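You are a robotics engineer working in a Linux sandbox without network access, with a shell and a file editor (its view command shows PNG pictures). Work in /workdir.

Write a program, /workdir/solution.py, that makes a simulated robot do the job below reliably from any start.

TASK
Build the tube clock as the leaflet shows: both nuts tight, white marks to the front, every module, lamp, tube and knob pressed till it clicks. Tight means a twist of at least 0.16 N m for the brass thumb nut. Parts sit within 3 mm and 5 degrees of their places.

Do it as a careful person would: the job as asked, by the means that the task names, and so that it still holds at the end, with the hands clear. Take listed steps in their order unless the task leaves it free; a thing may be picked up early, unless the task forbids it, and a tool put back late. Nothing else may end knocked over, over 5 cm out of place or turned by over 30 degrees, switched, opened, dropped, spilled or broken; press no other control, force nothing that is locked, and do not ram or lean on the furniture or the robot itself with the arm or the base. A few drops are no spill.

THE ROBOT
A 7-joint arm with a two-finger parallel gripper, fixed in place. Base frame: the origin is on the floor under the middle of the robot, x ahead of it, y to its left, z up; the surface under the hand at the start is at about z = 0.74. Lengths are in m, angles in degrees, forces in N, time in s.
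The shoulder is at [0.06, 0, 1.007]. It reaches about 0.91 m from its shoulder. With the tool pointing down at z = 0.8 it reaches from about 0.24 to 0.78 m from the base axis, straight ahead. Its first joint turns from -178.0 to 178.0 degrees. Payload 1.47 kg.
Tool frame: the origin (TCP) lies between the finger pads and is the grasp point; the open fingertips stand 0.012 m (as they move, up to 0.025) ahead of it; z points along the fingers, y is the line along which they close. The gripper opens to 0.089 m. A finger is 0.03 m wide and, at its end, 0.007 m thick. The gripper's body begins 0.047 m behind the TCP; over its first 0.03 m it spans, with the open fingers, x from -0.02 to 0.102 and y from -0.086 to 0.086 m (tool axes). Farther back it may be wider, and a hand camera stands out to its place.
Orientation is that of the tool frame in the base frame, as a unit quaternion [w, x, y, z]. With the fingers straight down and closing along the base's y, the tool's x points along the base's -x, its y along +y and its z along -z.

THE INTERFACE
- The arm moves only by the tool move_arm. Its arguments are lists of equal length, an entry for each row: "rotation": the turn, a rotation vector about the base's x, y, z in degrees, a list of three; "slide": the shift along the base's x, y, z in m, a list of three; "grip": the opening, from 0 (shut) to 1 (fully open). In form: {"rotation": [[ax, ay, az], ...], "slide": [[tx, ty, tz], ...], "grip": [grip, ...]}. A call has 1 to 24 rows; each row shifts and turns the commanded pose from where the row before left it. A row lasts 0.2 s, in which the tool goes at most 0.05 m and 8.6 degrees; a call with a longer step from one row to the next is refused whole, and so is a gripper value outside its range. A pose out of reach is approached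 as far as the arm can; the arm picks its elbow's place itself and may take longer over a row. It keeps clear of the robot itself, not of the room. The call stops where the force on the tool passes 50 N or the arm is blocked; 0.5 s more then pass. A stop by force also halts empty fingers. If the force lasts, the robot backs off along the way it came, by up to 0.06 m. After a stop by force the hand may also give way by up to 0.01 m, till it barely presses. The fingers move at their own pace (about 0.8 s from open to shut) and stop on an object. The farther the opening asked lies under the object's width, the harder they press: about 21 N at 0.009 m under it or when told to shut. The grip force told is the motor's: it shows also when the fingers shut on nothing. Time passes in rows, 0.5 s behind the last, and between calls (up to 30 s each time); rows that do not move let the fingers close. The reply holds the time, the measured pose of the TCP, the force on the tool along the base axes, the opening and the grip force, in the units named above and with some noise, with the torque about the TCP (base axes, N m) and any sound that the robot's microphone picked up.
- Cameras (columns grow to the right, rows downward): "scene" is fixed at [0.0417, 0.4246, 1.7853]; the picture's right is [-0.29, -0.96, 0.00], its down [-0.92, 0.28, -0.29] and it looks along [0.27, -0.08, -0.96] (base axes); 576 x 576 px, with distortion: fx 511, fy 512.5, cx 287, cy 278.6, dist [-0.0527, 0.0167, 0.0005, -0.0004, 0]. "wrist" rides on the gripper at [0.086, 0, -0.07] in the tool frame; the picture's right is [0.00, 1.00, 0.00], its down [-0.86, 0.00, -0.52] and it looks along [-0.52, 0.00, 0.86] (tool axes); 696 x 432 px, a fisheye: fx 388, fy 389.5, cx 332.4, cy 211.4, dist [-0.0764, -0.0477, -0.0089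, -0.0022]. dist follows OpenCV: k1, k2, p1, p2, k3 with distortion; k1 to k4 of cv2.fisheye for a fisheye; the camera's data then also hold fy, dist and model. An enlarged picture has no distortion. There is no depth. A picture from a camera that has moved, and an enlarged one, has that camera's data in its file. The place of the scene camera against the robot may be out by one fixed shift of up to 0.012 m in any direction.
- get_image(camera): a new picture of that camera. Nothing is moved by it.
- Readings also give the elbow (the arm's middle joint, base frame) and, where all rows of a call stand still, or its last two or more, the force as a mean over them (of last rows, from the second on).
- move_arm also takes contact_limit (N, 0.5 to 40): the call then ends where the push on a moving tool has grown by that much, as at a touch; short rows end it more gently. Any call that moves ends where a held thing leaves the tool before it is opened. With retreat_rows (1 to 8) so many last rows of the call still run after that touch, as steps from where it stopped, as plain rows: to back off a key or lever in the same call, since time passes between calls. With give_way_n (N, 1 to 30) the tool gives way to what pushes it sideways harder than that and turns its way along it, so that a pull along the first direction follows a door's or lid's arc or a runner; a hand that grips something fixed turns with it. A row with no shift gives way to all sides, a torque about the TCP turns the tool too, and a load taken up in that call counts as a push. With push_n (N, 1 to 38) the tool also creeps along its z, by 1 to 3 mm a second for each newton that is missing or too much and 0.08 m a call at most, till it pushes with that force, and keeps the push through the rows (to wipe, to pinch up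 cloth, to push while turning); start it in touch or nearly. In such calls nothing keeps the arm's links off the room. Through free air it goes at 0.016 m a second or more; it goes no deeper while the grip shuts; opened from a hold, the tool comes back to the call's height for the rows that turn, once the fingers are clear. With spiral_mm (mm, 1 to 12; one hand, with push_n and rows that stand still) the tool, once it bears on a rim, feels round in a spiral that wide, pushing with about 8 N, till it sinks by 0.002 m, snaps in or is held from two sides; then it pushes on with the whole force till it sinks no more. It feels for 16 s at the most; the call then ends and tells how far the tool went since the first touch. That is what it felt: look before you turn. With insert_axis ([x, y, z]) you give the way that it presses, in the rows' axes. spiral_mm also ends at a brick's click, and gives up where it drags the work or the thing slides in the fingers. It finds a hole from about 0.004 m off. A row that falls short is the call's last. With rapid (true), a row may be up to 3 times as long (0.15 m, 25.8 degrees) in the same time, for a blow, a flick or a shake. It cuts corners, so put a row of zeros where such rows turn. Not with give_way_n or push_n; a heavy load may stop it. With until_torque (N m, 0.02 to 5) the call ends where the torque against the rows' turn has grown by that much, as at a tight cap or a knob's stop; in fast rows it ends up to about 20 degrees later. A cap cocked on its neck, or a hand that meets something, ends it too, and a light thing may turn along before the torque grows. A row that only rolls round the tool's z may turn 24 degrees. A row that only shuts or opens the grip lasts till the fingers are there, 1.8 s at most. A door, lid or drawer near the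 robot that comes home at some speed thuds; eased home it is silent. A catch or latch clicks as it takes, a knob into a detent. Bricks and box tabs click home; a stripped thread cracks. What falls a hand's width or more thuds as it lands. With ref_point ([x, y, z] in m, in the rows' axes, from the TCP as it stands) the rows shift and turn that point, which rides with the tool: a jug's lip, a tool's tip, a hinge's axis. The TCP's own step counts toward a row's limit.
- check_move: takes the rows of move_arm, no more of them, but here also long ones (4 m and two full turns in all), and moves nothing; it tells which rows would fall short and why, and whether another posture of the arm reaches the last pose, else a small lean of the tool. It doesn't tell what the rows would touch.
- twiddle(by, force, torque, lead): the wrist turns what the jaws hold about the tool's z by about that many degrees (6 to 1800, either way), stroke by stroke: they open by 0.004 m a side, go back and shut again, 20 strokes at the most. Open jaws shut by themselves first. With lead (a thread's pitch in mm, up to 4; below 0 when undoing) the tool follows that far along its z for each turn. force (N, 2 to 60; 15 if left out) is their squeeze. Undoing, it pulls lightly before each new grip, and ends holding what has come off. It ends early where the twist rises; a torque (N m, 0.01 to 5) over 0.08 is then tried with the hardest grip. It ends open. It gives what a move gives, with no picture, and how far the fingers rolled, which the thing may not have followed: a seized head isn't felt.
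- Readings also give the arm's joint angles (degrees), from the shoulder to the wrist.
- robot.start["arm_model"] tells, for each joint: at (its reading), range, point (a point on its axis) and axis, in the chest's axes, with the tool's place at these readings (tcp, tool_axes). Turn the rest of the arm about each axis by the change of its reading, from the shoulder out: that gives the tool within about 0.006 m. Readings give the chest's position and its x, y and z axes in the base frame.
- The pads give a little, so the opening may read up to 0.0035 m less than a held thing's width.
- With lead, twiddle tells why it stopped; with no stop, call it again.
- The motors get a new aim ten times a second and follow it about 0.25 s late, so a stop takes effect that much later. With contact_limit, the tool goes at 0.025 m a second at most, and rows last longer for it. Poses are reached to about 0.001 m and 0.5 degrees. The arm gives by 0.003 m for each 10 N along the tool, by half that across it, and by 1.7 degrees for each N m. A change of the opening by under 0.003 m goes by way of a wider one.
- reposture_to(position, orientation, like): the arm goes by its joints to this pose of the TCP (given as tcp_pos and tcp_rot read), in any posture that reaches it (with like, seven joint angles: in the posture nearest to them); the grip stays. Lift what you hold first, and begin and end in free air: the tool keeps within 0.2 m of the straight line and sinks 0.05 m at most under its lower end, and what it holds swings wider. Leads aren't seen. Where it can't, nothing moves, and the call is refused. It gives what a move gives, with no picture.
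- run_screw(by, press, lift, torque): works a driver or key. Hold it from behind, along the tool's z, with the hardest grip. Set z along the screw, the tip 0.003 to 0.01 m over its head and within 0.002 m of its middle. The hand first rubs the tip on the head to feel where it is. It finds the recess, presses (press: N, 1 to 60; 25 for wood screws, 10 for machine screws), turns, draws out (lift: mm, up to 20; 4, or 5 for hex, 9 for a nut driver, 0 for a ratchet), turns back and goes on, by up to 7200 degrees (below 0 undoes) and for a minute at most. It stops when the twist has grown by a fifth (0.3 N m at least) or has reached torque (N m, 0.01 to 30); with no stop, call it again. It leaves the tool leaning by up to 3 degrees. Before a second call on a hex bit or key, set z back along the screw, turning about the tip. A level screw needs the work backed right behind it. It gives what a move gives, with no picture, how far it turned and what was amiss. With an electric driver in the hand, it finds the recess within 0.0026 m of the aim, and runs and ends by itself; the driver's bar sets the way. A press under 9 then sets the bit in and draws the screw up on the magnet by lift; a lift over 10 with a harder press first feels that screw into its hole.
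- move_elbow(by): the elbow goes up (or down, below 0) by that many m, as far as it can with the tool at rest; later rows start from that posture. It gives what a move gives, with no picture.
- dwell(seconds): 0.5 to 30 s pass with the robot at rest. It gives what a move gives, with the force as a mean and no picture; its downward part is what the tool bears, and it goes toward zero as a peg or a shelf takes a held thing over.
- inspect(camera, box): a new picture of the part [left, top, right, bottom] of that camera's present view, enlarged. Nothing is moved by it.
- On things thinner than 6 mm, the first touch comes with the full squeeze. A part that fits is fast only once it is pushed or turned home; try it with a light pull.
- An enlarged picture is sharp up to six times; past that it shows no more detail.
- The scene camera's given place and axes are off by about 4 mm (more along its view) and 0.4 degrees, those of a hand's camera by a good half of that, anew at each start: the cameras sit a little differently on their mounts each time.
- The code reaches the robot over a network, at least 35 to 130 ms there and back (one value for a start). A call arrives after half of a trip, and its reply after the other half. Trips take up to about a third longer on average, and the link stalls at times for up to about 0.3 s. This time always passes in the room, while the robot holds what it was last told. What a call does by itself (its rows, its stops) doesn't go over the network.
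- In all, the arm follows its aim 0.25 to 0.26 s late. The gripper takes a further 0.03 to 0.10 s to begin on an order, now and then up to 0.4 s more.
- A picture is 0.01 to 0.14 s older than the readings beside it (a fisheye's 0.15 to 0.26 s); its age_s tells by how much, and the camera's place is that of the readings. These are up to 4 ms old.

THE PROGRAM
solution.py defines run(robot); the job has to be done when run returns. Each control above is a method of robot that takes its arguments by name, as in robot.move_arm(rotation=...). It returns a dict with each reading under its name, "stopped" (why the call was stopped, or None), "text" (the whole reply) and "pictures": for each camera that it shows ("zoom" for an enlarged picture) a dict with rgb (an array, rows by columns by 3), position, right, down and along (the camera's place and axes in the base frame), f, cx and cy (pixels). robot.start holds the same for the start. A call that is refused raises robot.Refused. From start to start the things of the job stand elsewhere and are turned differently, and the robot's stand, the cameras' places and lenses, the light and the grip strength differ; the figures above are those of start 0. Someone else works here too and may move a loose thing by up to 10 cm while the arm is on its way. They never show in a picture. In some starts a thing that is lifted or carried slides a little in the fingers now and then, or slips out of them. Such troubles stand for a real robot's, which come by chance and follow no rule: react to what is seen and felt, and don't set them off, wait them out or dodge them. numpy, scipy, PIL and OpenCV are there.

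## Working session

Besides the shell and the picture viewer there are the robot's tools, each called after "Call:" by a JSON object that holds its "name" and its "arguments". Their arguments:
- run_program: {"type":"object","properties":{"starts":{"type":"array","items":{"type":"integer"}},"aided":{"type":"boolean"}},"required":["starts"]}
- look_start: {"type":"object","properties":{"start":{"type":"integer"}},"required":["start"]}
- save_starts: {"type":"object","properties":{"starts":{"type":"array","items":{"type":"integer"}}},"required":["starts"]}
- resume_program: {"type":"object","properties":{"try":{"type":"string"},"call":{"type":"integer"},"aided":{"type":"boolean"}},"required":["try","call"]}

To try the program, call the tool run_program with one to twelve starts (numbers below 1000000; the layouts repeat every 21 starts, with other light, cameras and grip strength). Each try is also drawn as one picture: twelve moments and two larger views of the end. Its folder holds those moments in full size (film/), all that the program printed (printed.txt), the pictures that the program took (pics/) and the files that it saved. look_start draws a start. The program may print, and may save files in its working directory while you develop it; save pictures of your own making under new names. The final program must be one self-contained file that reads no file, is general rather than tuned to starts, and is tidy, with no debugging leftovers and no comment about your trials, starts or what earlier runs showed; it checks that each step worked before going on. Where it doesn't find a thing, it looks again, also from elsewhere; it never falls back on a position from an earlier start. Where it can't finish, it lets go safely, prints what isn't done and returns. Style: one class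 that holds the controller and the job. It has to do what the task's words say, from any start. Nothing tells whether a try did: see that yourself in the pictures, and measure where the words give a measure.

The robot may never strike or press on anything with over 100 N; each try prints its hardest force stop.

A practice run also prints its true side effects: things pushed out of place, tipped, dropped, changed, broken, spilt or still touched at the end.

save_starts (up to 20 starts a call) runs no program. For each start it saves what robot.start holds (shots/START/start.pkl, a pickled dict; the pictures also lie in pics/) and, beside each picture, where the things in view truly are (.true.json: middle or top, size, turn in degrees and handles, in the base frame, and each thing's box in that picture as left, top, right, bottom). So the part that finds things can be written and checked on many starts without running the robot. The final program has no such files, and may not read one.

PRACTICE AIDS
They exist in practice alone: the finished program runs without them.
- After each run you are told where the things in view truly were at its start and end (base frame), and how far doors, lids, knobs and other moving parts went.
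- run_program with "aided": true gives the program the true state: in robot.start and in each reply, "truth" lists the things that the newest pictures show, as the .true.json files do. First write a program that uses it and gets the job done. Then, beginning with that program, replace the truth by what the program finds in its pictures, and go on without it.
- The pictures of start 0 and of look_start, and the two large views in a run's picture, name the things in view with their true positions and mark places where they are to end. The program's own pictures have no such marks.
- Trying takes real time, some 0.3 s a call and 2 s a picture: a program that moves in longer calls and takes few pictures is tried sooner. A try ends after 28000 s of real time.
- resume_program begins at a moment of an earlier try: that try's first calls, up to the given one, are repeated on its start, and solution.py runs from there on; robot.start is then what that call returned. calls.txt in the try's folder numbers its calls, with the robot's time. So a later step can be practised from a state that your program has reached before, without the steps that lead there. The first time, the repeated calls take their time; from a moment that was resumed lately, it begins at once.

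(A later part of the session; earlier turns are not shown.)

```bash
cd /workdir; ls; ls src tmp runs | head -150; wc -l src/*; cat src/p0_math.py src/p1_shape.py
```

```text
pics
runs
shots
solution.py
src
start0
tmp
runs:
002_start1
004_start7
005_start7
006_start8
008_start12
009_start15
010_start1
010_start15
010_start2
010_start20
011_start12
012_start25
012_start4
012_start46

src:
dev_arm.py
p0_math.py
p1_shape.py
p2_parts.py
p2b_hand.py
p3_fit.py
p4_find.py

tmp:
a.png
b.png
base.py
c3.py
cal0.py
cal1.py
cal12.pkl
cal15.pkl
col.py
col2.py
col3.py
d12.npy
d15.npy
dev.py
e1.py
e2.py
e3.py
head.py
look.py
m0.png
m1.png
m1.py
m2.png
m2.py
m3.png
m3.py
m4.py
m5.py
mm.py
mont.py
o1.py
o2.py
o3.py
t1.py
t2.py
tab.py
tab2.py
x0.py
x1.py
x2.py
   73 src/dev_arm.py
   87 src/p0_math.py
   98 src/p1_shape.py
  125 src/p2_parts.py
   45 src/p2b_hand.py
  140 src/p3_fit.py
  214 src/p4_find.py
  782 total
import functools
import itertools
from types import SimpleNamespace as Record

import cv2
import numpy as np
from scipy.spatial import ConvexHull
from scipy.spatial.transform import Rotation

# ---------------------------------------------------------------------------
# Frames. Lengths are in mm and angles in degrees; a pose is a 4 x 4 matrix.
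# ---------------------------------------------------------------------------
X, Y, Z = np.eye(3)


def length(v):
    return np.linalg.norm(v, axis=-1)


def unit(v):
    return np.asarray(v, float) / (length(v)[..., None] + 1e-12)


def wrap(angle):
    return (angle + 180.0) % 360.0 - 180.0


def heading(v):
    return np.degrees(np.arctan2(v[..., 1], v[..., 0]))


def angle_between(a, b):
    return np.degrees(np.arccos(np.clip(np.sum(unit(a) * unit(b), axis=-1), -1, 1)))


def pose(at=(0, 0, 0), axes=np.eye(3)):
    T = np.tile(np.eye(4), (*np.broadcast_shapes(np.shape(at)[:-1], np.shape(axes)[:-2]), 1, 1))
    T[..., :3, 3], T[..., :3, :3] = at, axes
    return T


def shift(x=0.0, y=0.0, z=0.0):
    return pose((x, y, z))


def turn(axis, angle=1.0):
    """The turn about an axis; several axes or several angles give several turns."""
    vector = np.asarray(axis, float) * np.asarray(angle, float)[..., None]
    return pose(axes=Rotation.from_rotvec(vector, degrees=True).as_matrix())


def turn_of(T):
    return Rotation.from_matrix(T[..., :3, :3]).as_rotvec(degrees=True)


def swing(a, b):
    """The shortest turn that takes direction a to direction b."""
    return turn(unit(np.cross(a, b) + 1e-7 * X), angle_between(a, b))


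def nudge(step):
    """A pose from three shifts and a rotation vector."""
    step = np.asarray(step, float)
    return pose(step[..., :3]) @ turn(step[..., 3:])


def inv(T):
    return np.linalg.inv(T)


def apply(T, points):
    return np.asarray(points, float) @ np.swapaxes(T[..., :3, :3], -1, -2) + (
        T[:3, 3] if T.ndim == 2 else T[..., None, :3, 3])


def moved(T, by):
    return pose(by) @ T


def tilt_of(T):
    return angle_between(T[..., :3, 2], Z)


# The tool pointing down, with its camera on the +x side.
DOWN = turn(X, 180)
# The hand camera's nominal place on the tool (x right, y down, z along).
MOUNT = pose((85.5, 0, -70.4), np.array([[0, 1, 0], [-0.856, 0, -0.517], [-0.517, 0, 0.856]]).T)


# ---------------------------------------------------------------------------
# Shapes: convex solids, with the rims of holes drawn on their faces.
# ---------------------------------------------------------------------------
def circle(r, x=0.0, y=0.0, sides=36):
    a = (np.arange(sides) + 0.5) * 2 * np.pi / sides
    return np.c_[x + r * np.cos(a), y + r * np.sin(a)]


def oblong(span, width, x=0.0, y=0.0, taper=0.0):
    a, b = span / 2, width / 2
    return np.array([[-a, -b], [a, -b], [a - taper, b], [taper - a, b]]) + (x, y)


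def level(outline, z):
    return np.c_[outline, np.full(len(outline), float(z))]


def prism(outline, low, high):
    return np.vstack([level(outline, low), level(outline, high)])


def lathe(*profile):
    return np.vstack([level(circle(r), z) for r, z in profile])


def dots(a, b, step):
    n = max(1, int(round(length(b - a) / step)))
    return a + np.outer((np.arange(n) + 0.5) / n, b - a)


def solid(corners, colour="black", edges="all"):
    """A convex body. The edges that show are 'all', those of the 'top', its 'outline' or 'none'."""
    hull, middle = ConvexHull(corners), (corners.min(0) + corners.max(0)) / 2
    return Record(corners=corners, hull=hull, colour=colour, edges=edges, middle=middle,
                  radius=length(corners - middle).max(), planes=np.unique(hull.equations.round(5), axis=0))


def inside(body, points, margin=0.0):
    return (points @ body.planes[:, :3].T + body.planes[:, 3]).max(1) < margin


def shape(solids, holes=(), step=1.0):
    """Samples the edges and the skin of solids. A hole is (radius, x, the height of a rim, +1 if it faces up)."""
    edges, skin = [], []
    for index, body in enumerate(solids):
        hull, normals = body.hull, body.hull.equations[:, :3]
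        for i, k in itertools.product(range(len(normals)), range(3 * (body.edges != "none"))):
            j = hull.neighbors[i, k]
            flat = normals[i] @ normals[j]
            if j > i and flat < 0.9998 and (body.edges != "top" or max(normals[i, 2], normals[j, 2]) > 0.99):
                a, b = hull.points[np.delete(hull.simplices[i], k)]
                sharp = flat < 0.85 and body.edges != "outline"
                edges += [[*p, *unit(b - a), *normals[i], *normals[j], sharp] for p in dots(a, b, step)]
        a, b, c = hull.points[hull.simplices].transpose(1, 0, 2)
        area = length(np.cross(b - a, c - a)) / 2
        count = np.arange(int(area.sum() / (1.6 * step) ** 2) + 1) + 0.5
        face = np.searchsorted(np.cumsum(area), count / len(count) * area.sum())
        u, v = np.sqrt(count * 0.7549 % 1)[:, None], (count * 0.5698 % 1)[:, None]
        points = (1 - u) * a[face] + u * (1 - v) * b[face] + u * v * c[face]
        skin.append(np.c_[points, normals[face], np.full(len(face), index)])
    skin = np.vstack(skin)
    for index, body in enumerate(solids):
        if body.colour != "glass":
            skin = skin[(skin[:, 6] == index) | ~inside(body, skin[:, :3] + 0.1 * skin[:, 3:6])]
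    for r, x, z, up in holes:
        rim = level(circle(r, x), z)
        for a, b in zip(rim, np.roll(rim, -1, axis=0)):
            edges += [[*p, *unit(b - a), *up * Z, *up * Z, True] for p in dots(a, b, step)]
        skin = skin[length(skin[:, :2] - (x, 0)) > r]
    return Record(solids=solids, edges=np.array(edges).reshape(-1, 13), skin=skin,
                  corners=np.vstack([body.corners for body in solids]))


def hidden(solids, eye, points):
    """Which points the opaque solids hide from the eye."""
    covered = np.zeros(len(points), bool)
    reach, ray = length(eye - points)[:, None], unit(eye - points)
    for body in solids:
        offset = body.middle - eye
        near = np.flatnonzero(~covered & (offset @ offset - (ray @ offset) ** 2 < body.radius ** 2))
        if len(near) and body.colour != "glass":
            rate = ray[near] @ body.planes[:, :3].T + 1e-9
            cross = -(points[near] @ body.planes[:, :3].T + body.planes[:, 3] + 0.05) / rate
            enter = np.where(rate < 0, cross, 0).max(1, initial=0.3)
            covered[near] = enter < np.where(rate > 0, cross, reach[near]).min(1)
    return covered


def contour(form, eye):
    """The edge samples of a shape that show from the eye, and their directions."""
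    e = form.edges
    ray = eye - e[:, :3]
    first, second = np.sum(ray * e[:, 6:9], 1) > 0, np.sum(ray * e[:, 9:12], 1) > 0
    e = e[(first != second) | (first & (e[:, 12] > 0))]
    e = e[~hidden(form.solids, eye, e[:, :3])]
    return e[:, :3], e[:, 3:6]
```

```bash
cd /workdir; cat src/p2_parts.py src/p2b_hand.py
```

```text
# ---------------------------------------------------------------------------
# The kit. Its frame has the origin on the mat under the middle of the socket
# row, x to the clock's right and y to its back. A part's frame has the origin
# at its foot and -y to its front.
# ---------------------------------------------------------------------------
def keyed(r, flat):
    """The outline of a tube's plug or socket: round at the back, flat at the front."""
    a, x = np.radians(np.arange(0, 181, 36)), r - flat * np.tan(np.radians(18))
    return np.vstack([r * np.c_[np.cos(a), np.sin(a)], [[-x, -flat], [x, -flat]]])


def bulb(r, low, shoulder, top):
    return lathe((r, low), *[(r * np.cos(a), shoulder + (top - shoulder) * np.sin(a))
                             for a in np.radians([0, 20, 40, 60, 80])])


def mark(r, width, low, high):
    return solid(prism(oblong(width, 0.6, y=0.3 - r), low, high), "white")


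def module(colour, plug, *solids):
    return shape([solid(prism(oblong(44, 28), 7, 8.6), colour),
                  solid(prism(oblong(plug, 6, taper=1.8), 0, 7), "black", "none"), *solids])


def rod(r, start, end, z):
    return apply(shift(z=z) @ turn(Y, 90), lathe((r, start), (r, end)))


def rests_of(form, middle):
    """The ways in which a shape can lie on a plane: poses with its middle over the origin."""
    hull, rests = ConvexHull(form.corners), []
    for corners, plane in zip(hull.points[hull.simplices], hull.equations):
        shares = np.linalg.solve((corners - middle).T, plane[:3])
        T = shift(z=-plane[:3] @ middle - plane[3]) @ swing(plane[:3], -Z) @ pose(-middle)
        if shares.min() > -1e-3 * shares.max() and all(angle_between(T[2, :3], R[2, :3]) > 5 for R in rests):
            rests.append(T)
    return np.array(rests)


def part(form, colour, grips, is_round=False, keyed=False, clicks=False):
    """colour is the one to look for. A grip is (closing direction, width, both ends of the line that it pinches)."""
    middle = (form.corners.min(0) + form.corners.max(0)) / 2 * Z
    weight = form.skin[:, 2].mean() * Z
    probes = [form.skin[form.skin[:, 6] == index] for index in range(len(form.solids))]
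    probes = [p[np.linspace(0, len(p) - 1, 10 + 170 * len(p) // len(form.skin)).astype(int)] for p in probes]
    return Record(**vars(form), colour=colour, grips=grips, is_round=is_round, keyed=keyed, clicks=clicks, middle=middle,
                  size=np.ptp(form.corners, axis=0), rests=rests_of(form, weight), probes=np.vstack(probes))


TUBE_X, LAMP_X, STUD_X, SHAFT_X = (-114, -78, -18, 18, 78, 114), (-48, 48), (-152, 152), (-138, 138)
CARD_GRIPS = [(Y, 28, (-22, 0, 7.8), (22, 0, 7.8)), (X, 44, (0, -14, 7.8), (0, 14, 7.8))]
PARTS = {
    "fascia": part(shape([solid(prism(oblong(332, 44), 0, 4), "brass")],
                         [(r, x, z, up) for r, row in ((14.05, TUBE_X), (7.5, LAMP_X), (3.45, STUD_X)) for x in row
                          for z, up in ((4, 1), (0, -1))], 2.0),
                   "brass", [(Y, 44, (-16, 0, 2), (16, 0, 2))]),
    "red module": part(module("red", 28, solid(prism(oblong(19.7, 17.75), 8.6, 22.6), "black", "outline"),
                              solid(prism(oblong(11.7, 18), 8.6, 22.8), "yellow", "top"),
                              solid(prism(circle(3.7, -16, 4.4), 8.6, 19.7), "blue", "outline")),
                       "red", CARD_GRIPS, keyed=True, clicks=True),
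    "blue module": part(module("blue", 21, solid(lathe((11.35, 8.6), (11.35, 16.6)), "black", "outline"),
                               solid(lathe((10, 16.6), (10, 17.6)), "steel", "top"),
                               solid(prism(oblong(6.5, 9.9, 16.2), 8.6, 10.6), "black", "outline")),
                        "blue", CARD_GRIPS, keyed=True, clicks=True),
    "yellow module": part(module("yellow", 17, solid(prism(oblong(24, 16), 8.6, 18.4), "white", "outline"),
                                 solid(rod(4.5, -21, 21, 16)), solid(rod(5.2, 12, 19, 16), "orange", "outline")),
                          "yellow", CARD_GRIPS, keyed=True, clicks=True),
    "tube": part(shape([solid(lathe((13, 8.3), (13, 21.7))), solid(bulb(12.65, 21.7, 63.3, 75), "glass", "outline"),
                        solid(prism(keyed(7, 4.1), 0, 8.3), "black", "none"), mark(13.15, 4.3, 10.8, 19.5),
                        *[solid(lathe((10.5, z - 0.5), (10.5, z)), "mica", "top") for z in (25.5, 61)]]),
                 "glass", [(Y, 25.4, (0, 0, 9), (0, 0, 62)), (Z, 75, (-3, 0, 37.5), (3, 0, 37.5))],
                 is_round=True, keyed=True, clicks=True),
    "lamp": part(shape([solid(lathe((6.35, 8), (6.35, 21.5))), solid(bulb(6.15, 21.5, 56, 62), "glass", "outline"),
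                        solid(lathe((2.8, 0), (2.8, 8)), "black", "none"), mark(6.45, 3.4, 10, 19.3),
                        *[solid(lathe((2.5, z - 1.65), (2.5, z + 1.65)), "orange", "outline") for z in (35.5, 50.6)]]),
                 "orange", [(Y, 12.3, (0, 0, 9), (0, 0, 55))], is_round=True, keyed=True, clicks=True),
    "nut": part(shape([solid(lathe((12, 6.5), (12, 16)), "brass"), solid(lathe((7, 0), (7, 6.5)), "brass")],
                      [(3, 0, 16, 1), (3, 0, 0, -1)]),
                "brass", [(Y, 24, (0, 0, 6.5), (0, 0, 16))], is_round=True),
    "knob": part(shape([solid(lathe((11.2, 0), (11.2, 15.5), (10, 17.3)), "cream")], [(7.5, 0, 17.3, 1)]),
                 "cream", [(Y, 22.2, (0, 0, 0), (0, 0, 15.5))], is_round=True, clicks=True),
    "spacer": part(shape([solid(lathe((6.8, 0), (6.8, 14)), "brass")], [(3.9, 0, 14, 1), (3.9, 0, 0, -1)]),
                   "brass", [(Y, 13.6, (0, 0, 0), (0, 0, 14))], is_round=True),
}
BOARD = shape([solid(prism(keyed(11.6, 8.5) + (x, 0), 24, 36), "white", "top") for x in TUBE_X]
              + [solid(prism(oblong(11.5, 9.7, x), 24, 36), "white", "top") for x in LAMP_X]
              + [solid(prism(oblong(span, 13, x, 60, 3.9), 24, 32.9), colour, "top")
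                 for span, x, colour in ((39.2, -72.7, "red"), (31.8, 0, "blue"), (27.7, 72.9, "yellow"))], step=1.5)
MAT = oblong(860, 340, y=8)
TABLE = -12.0


def fixture(outline, top, colour, low=0.0):
    return solid(prism(outline, low, top), colour, "none")


FIXTURES = shape([
    fixture(oblong(346, 127, y=28), 22, "walnut"), fixture(oblong(336, 115, y=28), 24, "pcb", 22), *BOARD.solids,
    *[fixture(oblong(30, 10, 163 * side, y), 8, "wood") for side in (-1, 1) for y in (-39.5, 95.5)],
    *[fixture(oblong(10, 34, 177.5 * side, y), 8, "wood") for side in (-1, 1) for y in (-27, 83)],
    *[fixture(circle(3, x, sides=12), 47.5, "steel", 24) for x in STUD_X],
    *[fixture(circle(3, x, 60, 12), 45, "steel", 24) for x in SHAFT_X],
    *[fixture(oblong(12.5, 12.5, x, 60), 31, "steel", 24) for x in SHAFT_X],
    *[fixture(oblong(156, 24, x, 18), 12, "black") for x in (-315, 315)],
    *[fixture(oblong(17, 17, x, -57), 12, "black") for x in (-375, 375)],
    fixture(oblong(42, 17, -255, 108), 12, "black"), fixture(oblong(17, 35, -345, 108), 12, "black"),
    fixture(oblong(31, 17, 255, 108), 12, "black"),
    *[fixture(oblong(8, 56, x, -110), 14, "wood") for x in (-135, 135)],
    *[fixture(circle(2.2, x, -107, 8), 8, "wood") for x in (-310, -250, 250, 310)]], step=2.5)

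# Where the parts belong on the clock, in the leaflet's order.
SEATS = {
    "red module": [shift(-72.7, 60, 26)], "blue module": [shift(0, 60, 26)], "yellow module": [shift(72.9, 60, 26)],
    "spacer": [shift(x, 0, 24) for x in STUD_X], "fascia": [shift(0, 0, 38)], "nut": [shift(x, 0, 42) for x in STUD_X],
    "lamp": [shift(x, 0, 28) for x in LAMP_X], "tube": [shift(x, 0, 27.5) for x in TUBE_X],
    "knob": [shift(x, 60, 33) for x in SHAFT_X]}
# The holes, slots and rests on the mat in which a part stands upright.
HOLDERS = {
    "red module": [shift(-255, 108, 5)], "blue module": [shift(-345, 108, 5) @ turn(Z, 90)],
    "yellow module": [shift(255, 108, 5)], "fascia": [shift(0, -110, 14)],
    "lamp": [shift(x, -57, 4) for x in (-375, 375)],
    "tube": [shift(x, 18, 3.5) for x in (-380, -315, -250, 250, 315, 380)]}


# ---------------------------------------------------------------------------
# The hand, in the tool frame.
# ---------------------------------------------------------------------------
WIDEST = 88.5
PAD = np.array([[-15.5, -40], [15.5, -40], [15.5, -2], [13.5, 0], [-13.5, 0], [-15.5, -2]])


def finger_reach(width):
    """How far the fingertips stand ahead of the TCP."""
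    return np.sqrt(55 ** 2 - (width / 2 - 10) ** 2) - 30


def block(x, y, z):
    return np.array(list(itertools.product(x, y, z)), float)


def finger(width):
    """The corners of a finger's pad, its holder and its links."""
    y, tip = width / 2, finger_reach(width)
    links = [(y + 2, tip - 42), (y + 6, tip - 33), (y + 21, tip - 35), (y + 36, tip - 55),
             (54 + 0.39 * width, -38 - 0.3 * width), (54 + 0.39 * width, -95), (0, -60)]
    return [np.array([(x, y + out, tip + z) for x, z in PAD for out in (0, 6.5)]),
            block((-8, 8), (y + 6, y + 13), (tip - 45, tip - 8)),
            np.array([(x, y, z) for y, z in links for x in (-15, 15)])]


@functools.cache
def fingers(narrow, wide):
    """The room that the fingers sweep between two openings."""
    swept = [np.vstack(pair) * (1, side, 1) for pair in zip(finger(narrow), finger(wide)) for side in (-1, 1)]
    return shape([solid(corners) for corners in swept], step=6)


PALM = shape([solid(np.vstack([block((-26, 26), (-53, 53), [-44]), block((-40, 40), (-53, 53), (-130, -150))])),
              solid(block((30, 113), (-17, 17), (-60, -104))), solid(block((-62, -30), (-19, 19), (-75, -138))),
              solid(prism(circle(45, sides=8), -230, -150))], step=11)


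@functools.cache
def hand_points(narrow, wide):
    forms = fingers(narrow, wide), PALM
    points = np.vstack([points[:, :3] for form in forms for points in (form.corners, form.edges, form.skin)])
    return points[(points[:, 2] > -80) | (length(points[:, :2]) > 42)]
```

```bash
cd /workdir; cat src/p3_fit.py src/p4_find.py
```

```text
# ---------------------------------------------------------------------------
# Reliefs: the height of what stands on the table, in cells of 1 mm.
# ---------------------------------------------------------------------------
RELIEF_CORNER, RELIEF_SIZE = np.array([-640, -400]), np.array([1281, 841])


def cell_of(points):
    return np.clip((points[..., :2] - RELIEF_CORNER + 0.5).astype(int), 0, RELIEF_SIZE - 1)


def height_under(relief, points):
    cell = cell_of(points)
    return relief[cell[..., 0], cell[..., 1]]


def with_solids(relief, solids, T=np.eye(4)):
    relief = relief.copy()
    for body in solids:
        planes, cells = body.planes @ inv(T) + (0, 0, 1e-9, 0), cell_of(apply(T, body.corners))
        box = tuple(slice(low, high + 1) for low, high in zip(cells.min(0), cells.max(0)))
        z = -((np.moveaxis(np.mgrid[box], 0, -1) + RELIEF_CORNER) @ planes[:, :2].T + planes[:, 3]) / planes[:, 2]
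        top, bottom = z[..., planes[:, 2] > 0].min(-1), z[..., planes[:, 2] < 0].max(-1)
        relief[box] = np.where(top >= bottom, np.maximum(top, relief[box]), relief[box])
    return relief


def widened(relief, margin):
    return cv2.dilate(relief, cv2.getStructuringElement(cv2.MORPH_ELLIPSE, (2 * margin + 1, 2 * margin + 1)))


def headroom(relief, points, poses):
    """How far the points, put at each pose, could sink before they touch the relief."""
    points = apply(poses, points)
    return (points[..., 2] - height_under(relief, points)).min(-1)


FLOOR = with_solids(np.full(RELIEF_SIZE, TABLE, np.float32), [solid(prism(MAT, TABLE, 0))])
BARE_KIT = with_solids(FLOOR, FIXTURES.solids)


# ---------------------------------------------------------------------------
# Fitting shapes to the edges in pictures. A view has image, f, centre, camera
# (its pose) and hand (the fingers that may hide things, as a shape and a pose).
# ---------------------------------------------------------------------------
def project(view, points, T=np.eye(4)):
    """Pixels of points that are given in the frame T."""
    p = apply(inv(view.camera) @ T, points)
    return view.centre + view.f * p[..., :2] / np.maximum(p[..., 2:], 1.0)


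def sample(image, pixels, border=cv2.BORDER_REPLICATE):
    flat = pixels.reshape(-1, 2).astype(np.float32)
    grid = np.vstack([flat, np.zeros((-len(flat) % 512 or 512, 2), np.float32)]).reshape(-1, 512, 2)
    values = cv2.remap(image, grid, None, cv2.INTER_LINEAR, borderMode=border)
    return values.reshape(-1, *image.shape[2:])[:len(flat)].reshape(*pixels.shape[:-1], *image.shape[2:])


def in_frame(view, points):
    pixels = project(view, points)
    return np.all((pixels > 3) & (pixels < np.array(view.image.shape[1::-1]) - 4), axis=-1)


def in_sight(view, points, others=()):
    """Which points lie in the picture and behind neither the hand nor the other (shape, pose) pairs."""
    seen = in_frame(view, points)
    for form, T in [*others, *view.hand]:
        if seen.any():
            seen[seen] = ~hidden(form.solids, apply(inv(T), view.camera[:3, 3]), apply(inv(T), points[seen]))
    return seen


def edge_samples(view, form, T, others=()):
    """The shape's visible edge points (own frame), with their pixels and normals in the picture."""
    points, tangents = contour(form, apply(inv(T), view.camera[:3, 3]))
    seen = in_sight(view, apply(T, points), others)
    points, tangents = points[seen], tangents[seen]
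    pixels = project(view, points, T)
    along = unit(project(view, points + 0.1 * tangents, T) - pixels)
    return points, pixels, along[:, ::-1] * (-1, 1)


def edge_matches(view, form, T, span, others=()):
    """Looks across each model edge, up to span mm, for the picture's edge."""
    points, pixels, normals = edge_samples(view, form, T, others)
    scale = view.f / length(apply(T, points) - view.camera[:3, 3])
    reach = int(np.ceil(max(span * scale.mean(), 2.0))) + 2 if len(points) else 3
    steps = np.arange(-reach - 1, reach + 2.0)
    sideways = normals[:, ::-1] * (1, -1)
    profile = np.mean([sample(view.image, (pixels + k * sideways)[:, None] + steps[:, None] * normals[:, None])
                       for k in (-2, 0, 2)], axis=0)
    slope = length(profile[:, 2:] - profile[:, :-2])
    contrast = slope / (25 + np.maximum(profile[:, 2:], profile[:, :-2]).mean(2))
    peak = (slope[:, 1:-1] >= slope[:, :-2]) & (slope[:, 1:-1] > slope[:, 2:])
    offsets = steps[2:-2]
    strength = peak * contrast[:, 1:-1] ** 2 / (contrast[:, 1:-1] ** 2 + 0.09 ** 2)
    best = np.argmax(strength * np.exp(-(offsets / reach) ** 2), axis=1)
    row = np.arange(len(points))
    before, top, after = (slope[row, best + k] for k in range(3))
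    offset = offsets[best] + np.clip(0.5 * (before - after) / (before - 2 * top + after - 1e-6), -0.5, 0.5)
    return Record(points=points, normals=normals, pixels=pixels + offset[:, None] * normals,
                  weight=strength[row, best], scale=scale, miss=offset / scale)


def misses(view, match, T):
    return np.sum((project(view, match.points, T) - match.pixels) * match.normals, axis=1) / match.scale


def solve(residual, weight, x, stiffness, width):
    """Robust Gauss-Newton steps; stiffness draws x toward zero."""
    for _ in range(4):
        r = residual(x)
        J = np.stack([residual(x + 0.01 * e) - r for e in np.eye(len(x))], axis=1) / 0.01
        w = weight / (1 + (r / width) ** 2) ** 2
        x = x - np.linalg.solve(J.T @ (w[:, None] * J) + np.diag(stiffness), J.T @ (w * r) + stiffness * x)
    return x


def fit(views, form, T, frame, stiffness, others=(), spans=(2.5, 1.5, 0.8, 0.5)):
    """Shifts and turns the pose T, along and about the frame's axes, till the shape's edges lie on the pictures'."""
    def place(x):
        return frame @ nudge(x) @ inv(frame) @ T

    def residual(x):
        there = place(x)
        return np.concatenate([misses(view, match, there) for view, match in zip(views, matches)])

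    x = np.zeros(6)
    for span in spans:
        matches = [edge_matches(view, form, place(x), span, others) for view in views]
        x = solve(residual, np.concatenate([match.weight for match in matches]), x, np.array(stiffness), 0.6 * span)
    return place(x)


def edge_support(views, form, T, others=(), slack=0.45):
    """The share of the shape's visible edges that the pictures bear out."""
    matches = [edge_matches(view, form, T, 2 * slack, others) for view in views]
    votes = np.concatenate([m.weight * np.exp(-(m.miss / np.maximum(slack, 1.2 / m.scale)) ** 2) for m in matches])
    return votes.sum() / max(len(votes), 40)


# ---------------------------------------------------------------------------
# Finding parts by their colours. A tint is (warmth, greenness, lightness):
# logarithms of the light, taken against the mat's own colour.
# ---------------------------------------------------------------------------
# A material's tints, and how far they spread: along the hue, across it and in lightness.
MATERIALS = {
    "mat": [((0, 0, 0), (0.3, 0.2, 2.0))],
    "wood": [((2.0, 0.05, 0.2), (0.5, 0.33, 1.7))],
    "black": [((0.4, -0.1, -3.0), (0.9, 0.4, 1.6))],
    "pcb": [((0.6, -0.2, -1.5), (0.6, 0.35, 3.5))],
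    "walnut": [((1.4, -0.45, -2.5), (1.2, 0.35, 1.7))],
    "glass": [((0.95, 0, -1.0), (0.65, 0.3, 2.4))],
    "mica": [((1.2, 0, -0.6), (0.5, 0.25, 2.2))],
    "white": [((0.7, -0.1, 0.4), (0.55, 0.35, 2.0))],
    "steel": [((0.8, -0.15, 0), (0.55, 0.35, 2.2))],
    "cream": [((1.45, 0.3, 0.3), (0.75, 0.4, 2.0))],
    "brass": [((2.9, 1.0, -0.5), (1.7, 0.9, 3.0)), ((1.1, 0.6, 1.6), (1.1, 0.6, 0.6))],
    "yellow": [((3.6, 2.0, 0), (2.2, 0.6, 2.5))],
    "red": [((3.2, -2.5, -2.5), (2.8, 0.6, 2.5))],
    "blue": [((-2.2, -0.7, -2.0), (1.7, 0.55, 2.0))],
    "orange": [((2.9, -0.6, -1.3), (1.4, 0.35, 1.6))],
}
SHRINK = 2


def light_of(rgb):
    """Undoes the camera's tone curve."""
    return -np.log(1 - (np.asarray(rgb, np.float32) / 255) ** 2.2 / 1.03)


def tints_of(rgb, mat):
    red, green, blue = np.moveaxis(np.log(light_of(rgb) / mat + 0.02), -1, 0)
    return np.stack([red - blue, 2 * green - red - blue, green], axis=-1).astype(np.float32)


def likeness(tints, material):
    like = 0.0
    for middle, spread in MATERIALS[material]:
        axes = turn(Z, heading(np.array(middle)))[:3, :3] / spread
        like = np.maximum(like, 1 / (1 + np.sum(((tints - np.float32(middle)) @ np.float32(axes)) ** 2, axis=-1) ** 3))
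    return like


def silhouette(view, solids, T=np.eye(4), margin=1):
    """Where the solids show, in the view's small maps."""
    mask = np.zeros(view.tints.shape[:2], np.uint8)
    for body in solids:
        pixels = np.clip(project(view, body.corners, T) / SHRINK, -2000, 2000)
        cv2.fillConvexPoly(mask, cv2.convexHull((pixels * 8).astype(np.int32)), 1, shift=3)
    return widened(mask, margin) > 0


def evidence(view, material):
    """A map from 1, where the view shows the material and not what lies bare there, to -1."""
    if not view.maps:
        bare = np.maximum(likeness(view.tints, "mat"), likeness(view.tints, "wood"))
        for colour in {body.colour for body in FIXTURES.solids}:
            there = silhouette(view, [body for body in FIXTURES.solids if body.colour == colour], margin=2)
            bare[there] = np.maximum(bare[there], likeness(view.tints[there], colour))
        view.maps["bare"] = bare
    if material not in view.maps:
        like, bare = likeness(view.tints, material), view.maps["bare"]
        view.maps[material] = like * (1 - 1.1 * bare) - (1 - like) * (0.6 + 0.4 * bare)
    return view.maps[material]


def cover(view, known):
    """Weighs each pixel: not at all on the hand, and against any new find on the known (shape, pose) pairs."""
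    view.weight, view.taken = np.ones(view.tints.shape[:2], np.float32), np.zeros(view.tints.shape[:2], bool)
    for form, T in known:
        if in_frame(view, apply(T, form.skin[::20, :3])).any():
            view.taken |= silhouette(view, form.solids, T)
    view.weight[view.taken] = 0.5
    for form, T in view.hand:
        view.weight[silhouette(view, form.solids, T, 3)] = 0


def proof(view, material):
    """The weighed evidence and its weight, as the two layers of a map."""
    return np.dstack([np.where(view.taken, -0.1, evidence(view, material)) * view.weight, view.weight])


def colour_merit(views, part, poses):
    """How well the pictures show the part's colours at each of the poses, from -1 to 1."""
    total, whole = np.zeros((len(poses), 2)), 0.0
    points, normals, index = part.probes[:, :3], part.probes[:, 3:6], part.probes[:, 6]
    for view in views:
        eyes = apply(inv(poses), view.camera[None, :3, 3])
        facing = np.maximum(unit(eyes - points.mean(0))[:, 0] @ normals.T, 0)
        pixels = project(view, points, poses) / SHRINK
        for k, body in enumerate(part.solids):
            values = sample(proof(view, body.colour), pixels[:, index == k], cv2.BORDER_CONSTANT)
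            total += np.einsum("pn,pnk->pk", facing[:, index == k], values)
        whole = whole + facing.sum(1) / len(views)
    enough = min(len(views), 1.5) * whole * min(1.0, 150 / part.size.max())
    return total[:, 0] / np.maximum(total[:, 1], enough)


def showing(views, point, radius=0.0):
    """The views that take in a place."""
    return [view for view in views if in_frame(view, point + radius * np.array([0 * X, X, -X, Y, -Y])).any()]


def likely_places(views, part, ground, count):
    """The places where several views show the part's chief colour."""
    radius = {"orange": 2.0, "glass": 8.0}.get(part.colour, part.size[1] / 4)
    grid = np.moveaxis(np.mgrid[-520:520:3.0, -250:270:3.0], 0, -1)
    floor = height_under(ground, grid)
    points = np.stack([np.dstack([grid, floor + above]) for above in (7, 15, 28, 42)])
    total = np.zeros((*points.shape[:-1], 2), np.float32)
    for view in views:
        blur = radius * view.f / view.distance / SHRINK / 1.5
        seen = in_frame(view, points)
        total[seen] += sample(cv2.GaussianBlur(proof(view, part.colour), (0, 0), blur), project(view, points[seen]) / SHRINK)
    merit = total[..., 0] / np.maximum(total[..., 1], min(len(views), 1.7)) - np.reshape((0, 0.02, 0.1, 0.2), (4, 1, 1))
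    merit[total[..., 1] < 0.3] = -1
    places = []
    while len(places) < count and merit.max() > -0.3:
        places.append(points[np.unravel_index(np.argmax(merit), merit.shape)])
        merit[:, length(grid - places[-1][:2]) < max(18, 0.3 * part.size.max())] = -1
    return places


def hunt(views, part, place, ground, rng):
    """The pose near a place at which the part's colours suit the pictures best, by random search."""
    count, tilts = 1200, tilt_of(part.rests)
    odds = 1 / (np.abs(tilts - tilts[:, None]) < 8).sum(1) * np.where((tilts > 170) & part.keyed, 0.2, 1)
    lean = rng.normal(0, 22, (count, 3)) * (rng.random((count, 1)) < 0.3) * (1, 1, 0)
    poses = turn(Z, rng.uniform(0, 360, count)) @ turn(lean) @ part.rests[rng.choice(len(odds), count, p=odds / odds.sum())]
    poses = moved(poses, place + rng.normal(0, 0.2 * part.size.max(), (count, 3)) * (1, 1, 0))
    poses = moved(poses, -np.outer(headroom(ground, part.probes[:, :3], poses), Z))
    arm = np.array([np.delete(part.size, k).max() / 2 for k in range(3)])
    spread = np.r_[3 + part.size / 25, np.minimum(np.degrees(3.5 / arm), 15)]
    for share in (1.3, 1, 0.7, 0.5, 0.35, 0.2, 0):
        merit = colour_merit(views, part, poses) - 0.012 * np.abs(headroom(ground, part.probes[:, :3], poses))
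        best = poses[np.argsort(-merit)[:25]]
        steps = pose(part.middle) @ nudge(rng.normal(0, 1, (250, 6)) * spread * share) @ pose(-part.middle)
        poses = np.concatenate([best, np.repeat(best, 10, axis=0) @ steps])
    return poses[0]


def middle_of(part, T):
    return apply(T, part.middle)


def settled(kind, T, ground):
    """The pose made level with the part's nearest way of resting, and put on what bears it."""
    part = PARTS[kind]
    up, ups = T[2, :3], part.rests[:, 2, :3]
    if part.is_round:
        ups = (turn(Z, heading(up) - heading(ups))[:, :3, :3] @ ups[..., None])[..., 0]
    frame = pose(middle_of(part, T))
    T = frame @ swing(T[:3, :3] @ ups[np.argmin(angle_between(ups, up))], Z) @ inv(frame) @ T
    gaps = [T[2, 3] - place[2, 3] for place in SEATS[kind] + HOLDERS.get(kind, []) if length((T - place)[:2, 3]) < 3]
    gap = min([headroom(ground, part.corners, T), *gaps], key=abs)
    return moved(T, (0, 0, -gap * (abs(gap) < 4)))


def mark_spin(views, part, T, others):
    """The turn about its axis that brings a tube's or lamp's mark where it shows, and the mark's contrast."""
    spins = np.arange(0, 360, 2.0)
    r = part.size[0] / 2
    rings = apply(T @ turn(Z, spins), [(0, -r - 0.3, z) for z in (12.5, 14, 15.5, 17)])
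    flank = int(round(np.degrees(3.4 / r) / 2))
    contrast = np.full((len(views), len(spins)), np.nan)
    for k, view in enumerate(views):
        facing = np.sum(unit(view.camera[:3, 3] - rings[:, 0]) * -(T @ turn(Z, spins))[:, :3, 1], axis=1)
        seen = in_sight(view, rings.reshape(-1, 3), others).reshape(-1, 4).all(1) & (facing > 0.15)
        light = np.log(sample(view.image, project(view, rings)).min(-1) + 12).min(1)
        core = np.minimum(np.roll(light, flank // 4), np.roll(light, -(flank // 4)))
        step = core - np.maximum(np.roll(light, flank), np.roll(light, -flank))
        contrast[k, seen] = step[seen]
    votes = np.nansum(contrast, 0) / np.maximum(np.isfinite(contrast).sum(0), 1)
    votes = sum(np.roll(votes, k) for k in (-1, 0, 1)) / 3
    return spins[np.argmax(votes)], votes.max()


def refine(views, kind, T, ground, others, spans=(2.5, 1.5, 0.8, 0.5)):
    """Fits a part to the pictures, starting from the pose T. Gives its pose and how well that is borne out."""
    part = PARTS[kind]

    def fitted(T, free, spans):
        frame = pose(middle_of(part, T)) @ turn(Z, heading(T[:3, 2]))
        lying = part.is_round and abs(T[2, 2]) < 0.1
        stiffness = (0.3, 0.3, 0.3, 0.02, 0.02, 0.02) if free else (0.3, 0.3, 60, 0.02 if lying else 1e5, 1e5, 0.02)
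        T = fit(views, part, T, frame, stiffness, others, spans)
        return Record(kind=kind, T=T, support=edge_support(views, part, T, others) - 0.04 * free)

    free = fitted(T, True, spans)
    finds = [free, fitted(settled(kind, free.T, ground), False, spans[1:]), fitted(settled(kind, T, ground), False, spans)]
    find = max(finds, key=lambda find: find.support)
    find.colours = colour_merit(views, part, find.T[None])[0]
    find.merit = find.support + 0.5 * find.colours
    return find


def appraise(views, kind, T, ground, others):
    """Like refine, but also tries the part the other way round and looks for its mark."""
    part = PARTS[kind]
    find = refine(views, kind, T, ground, others)
    flip = pose(part.middle) @ turn(X if part.is_round else Z, 180) @ pose(-part.middle)
    if kind not in ("spacer", "fascia"):
        find = max(find, refine(views, kind, find.T @ flip, ground, others), key=lambda find: find.merit)
    elif tilt_of(find.T) > 90:
        find.T = find.T @ pose(part.middle) @ turn(X, 180) @ pose(-part.middle)
    find.spin_known = not (part.keyed and part.is_round)
    if not find.spin_known:
        spin, contrast = mark_spin(views, part, find.T, others)
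        if contrast > 0.3:
            find = refine(views, kind, find.T @ turn(Z, spin), ground, others, (1.2, 0.8, 0.5))
        find.spin_known, find.contrast = contrast > 0.3, contrast
    return find
```

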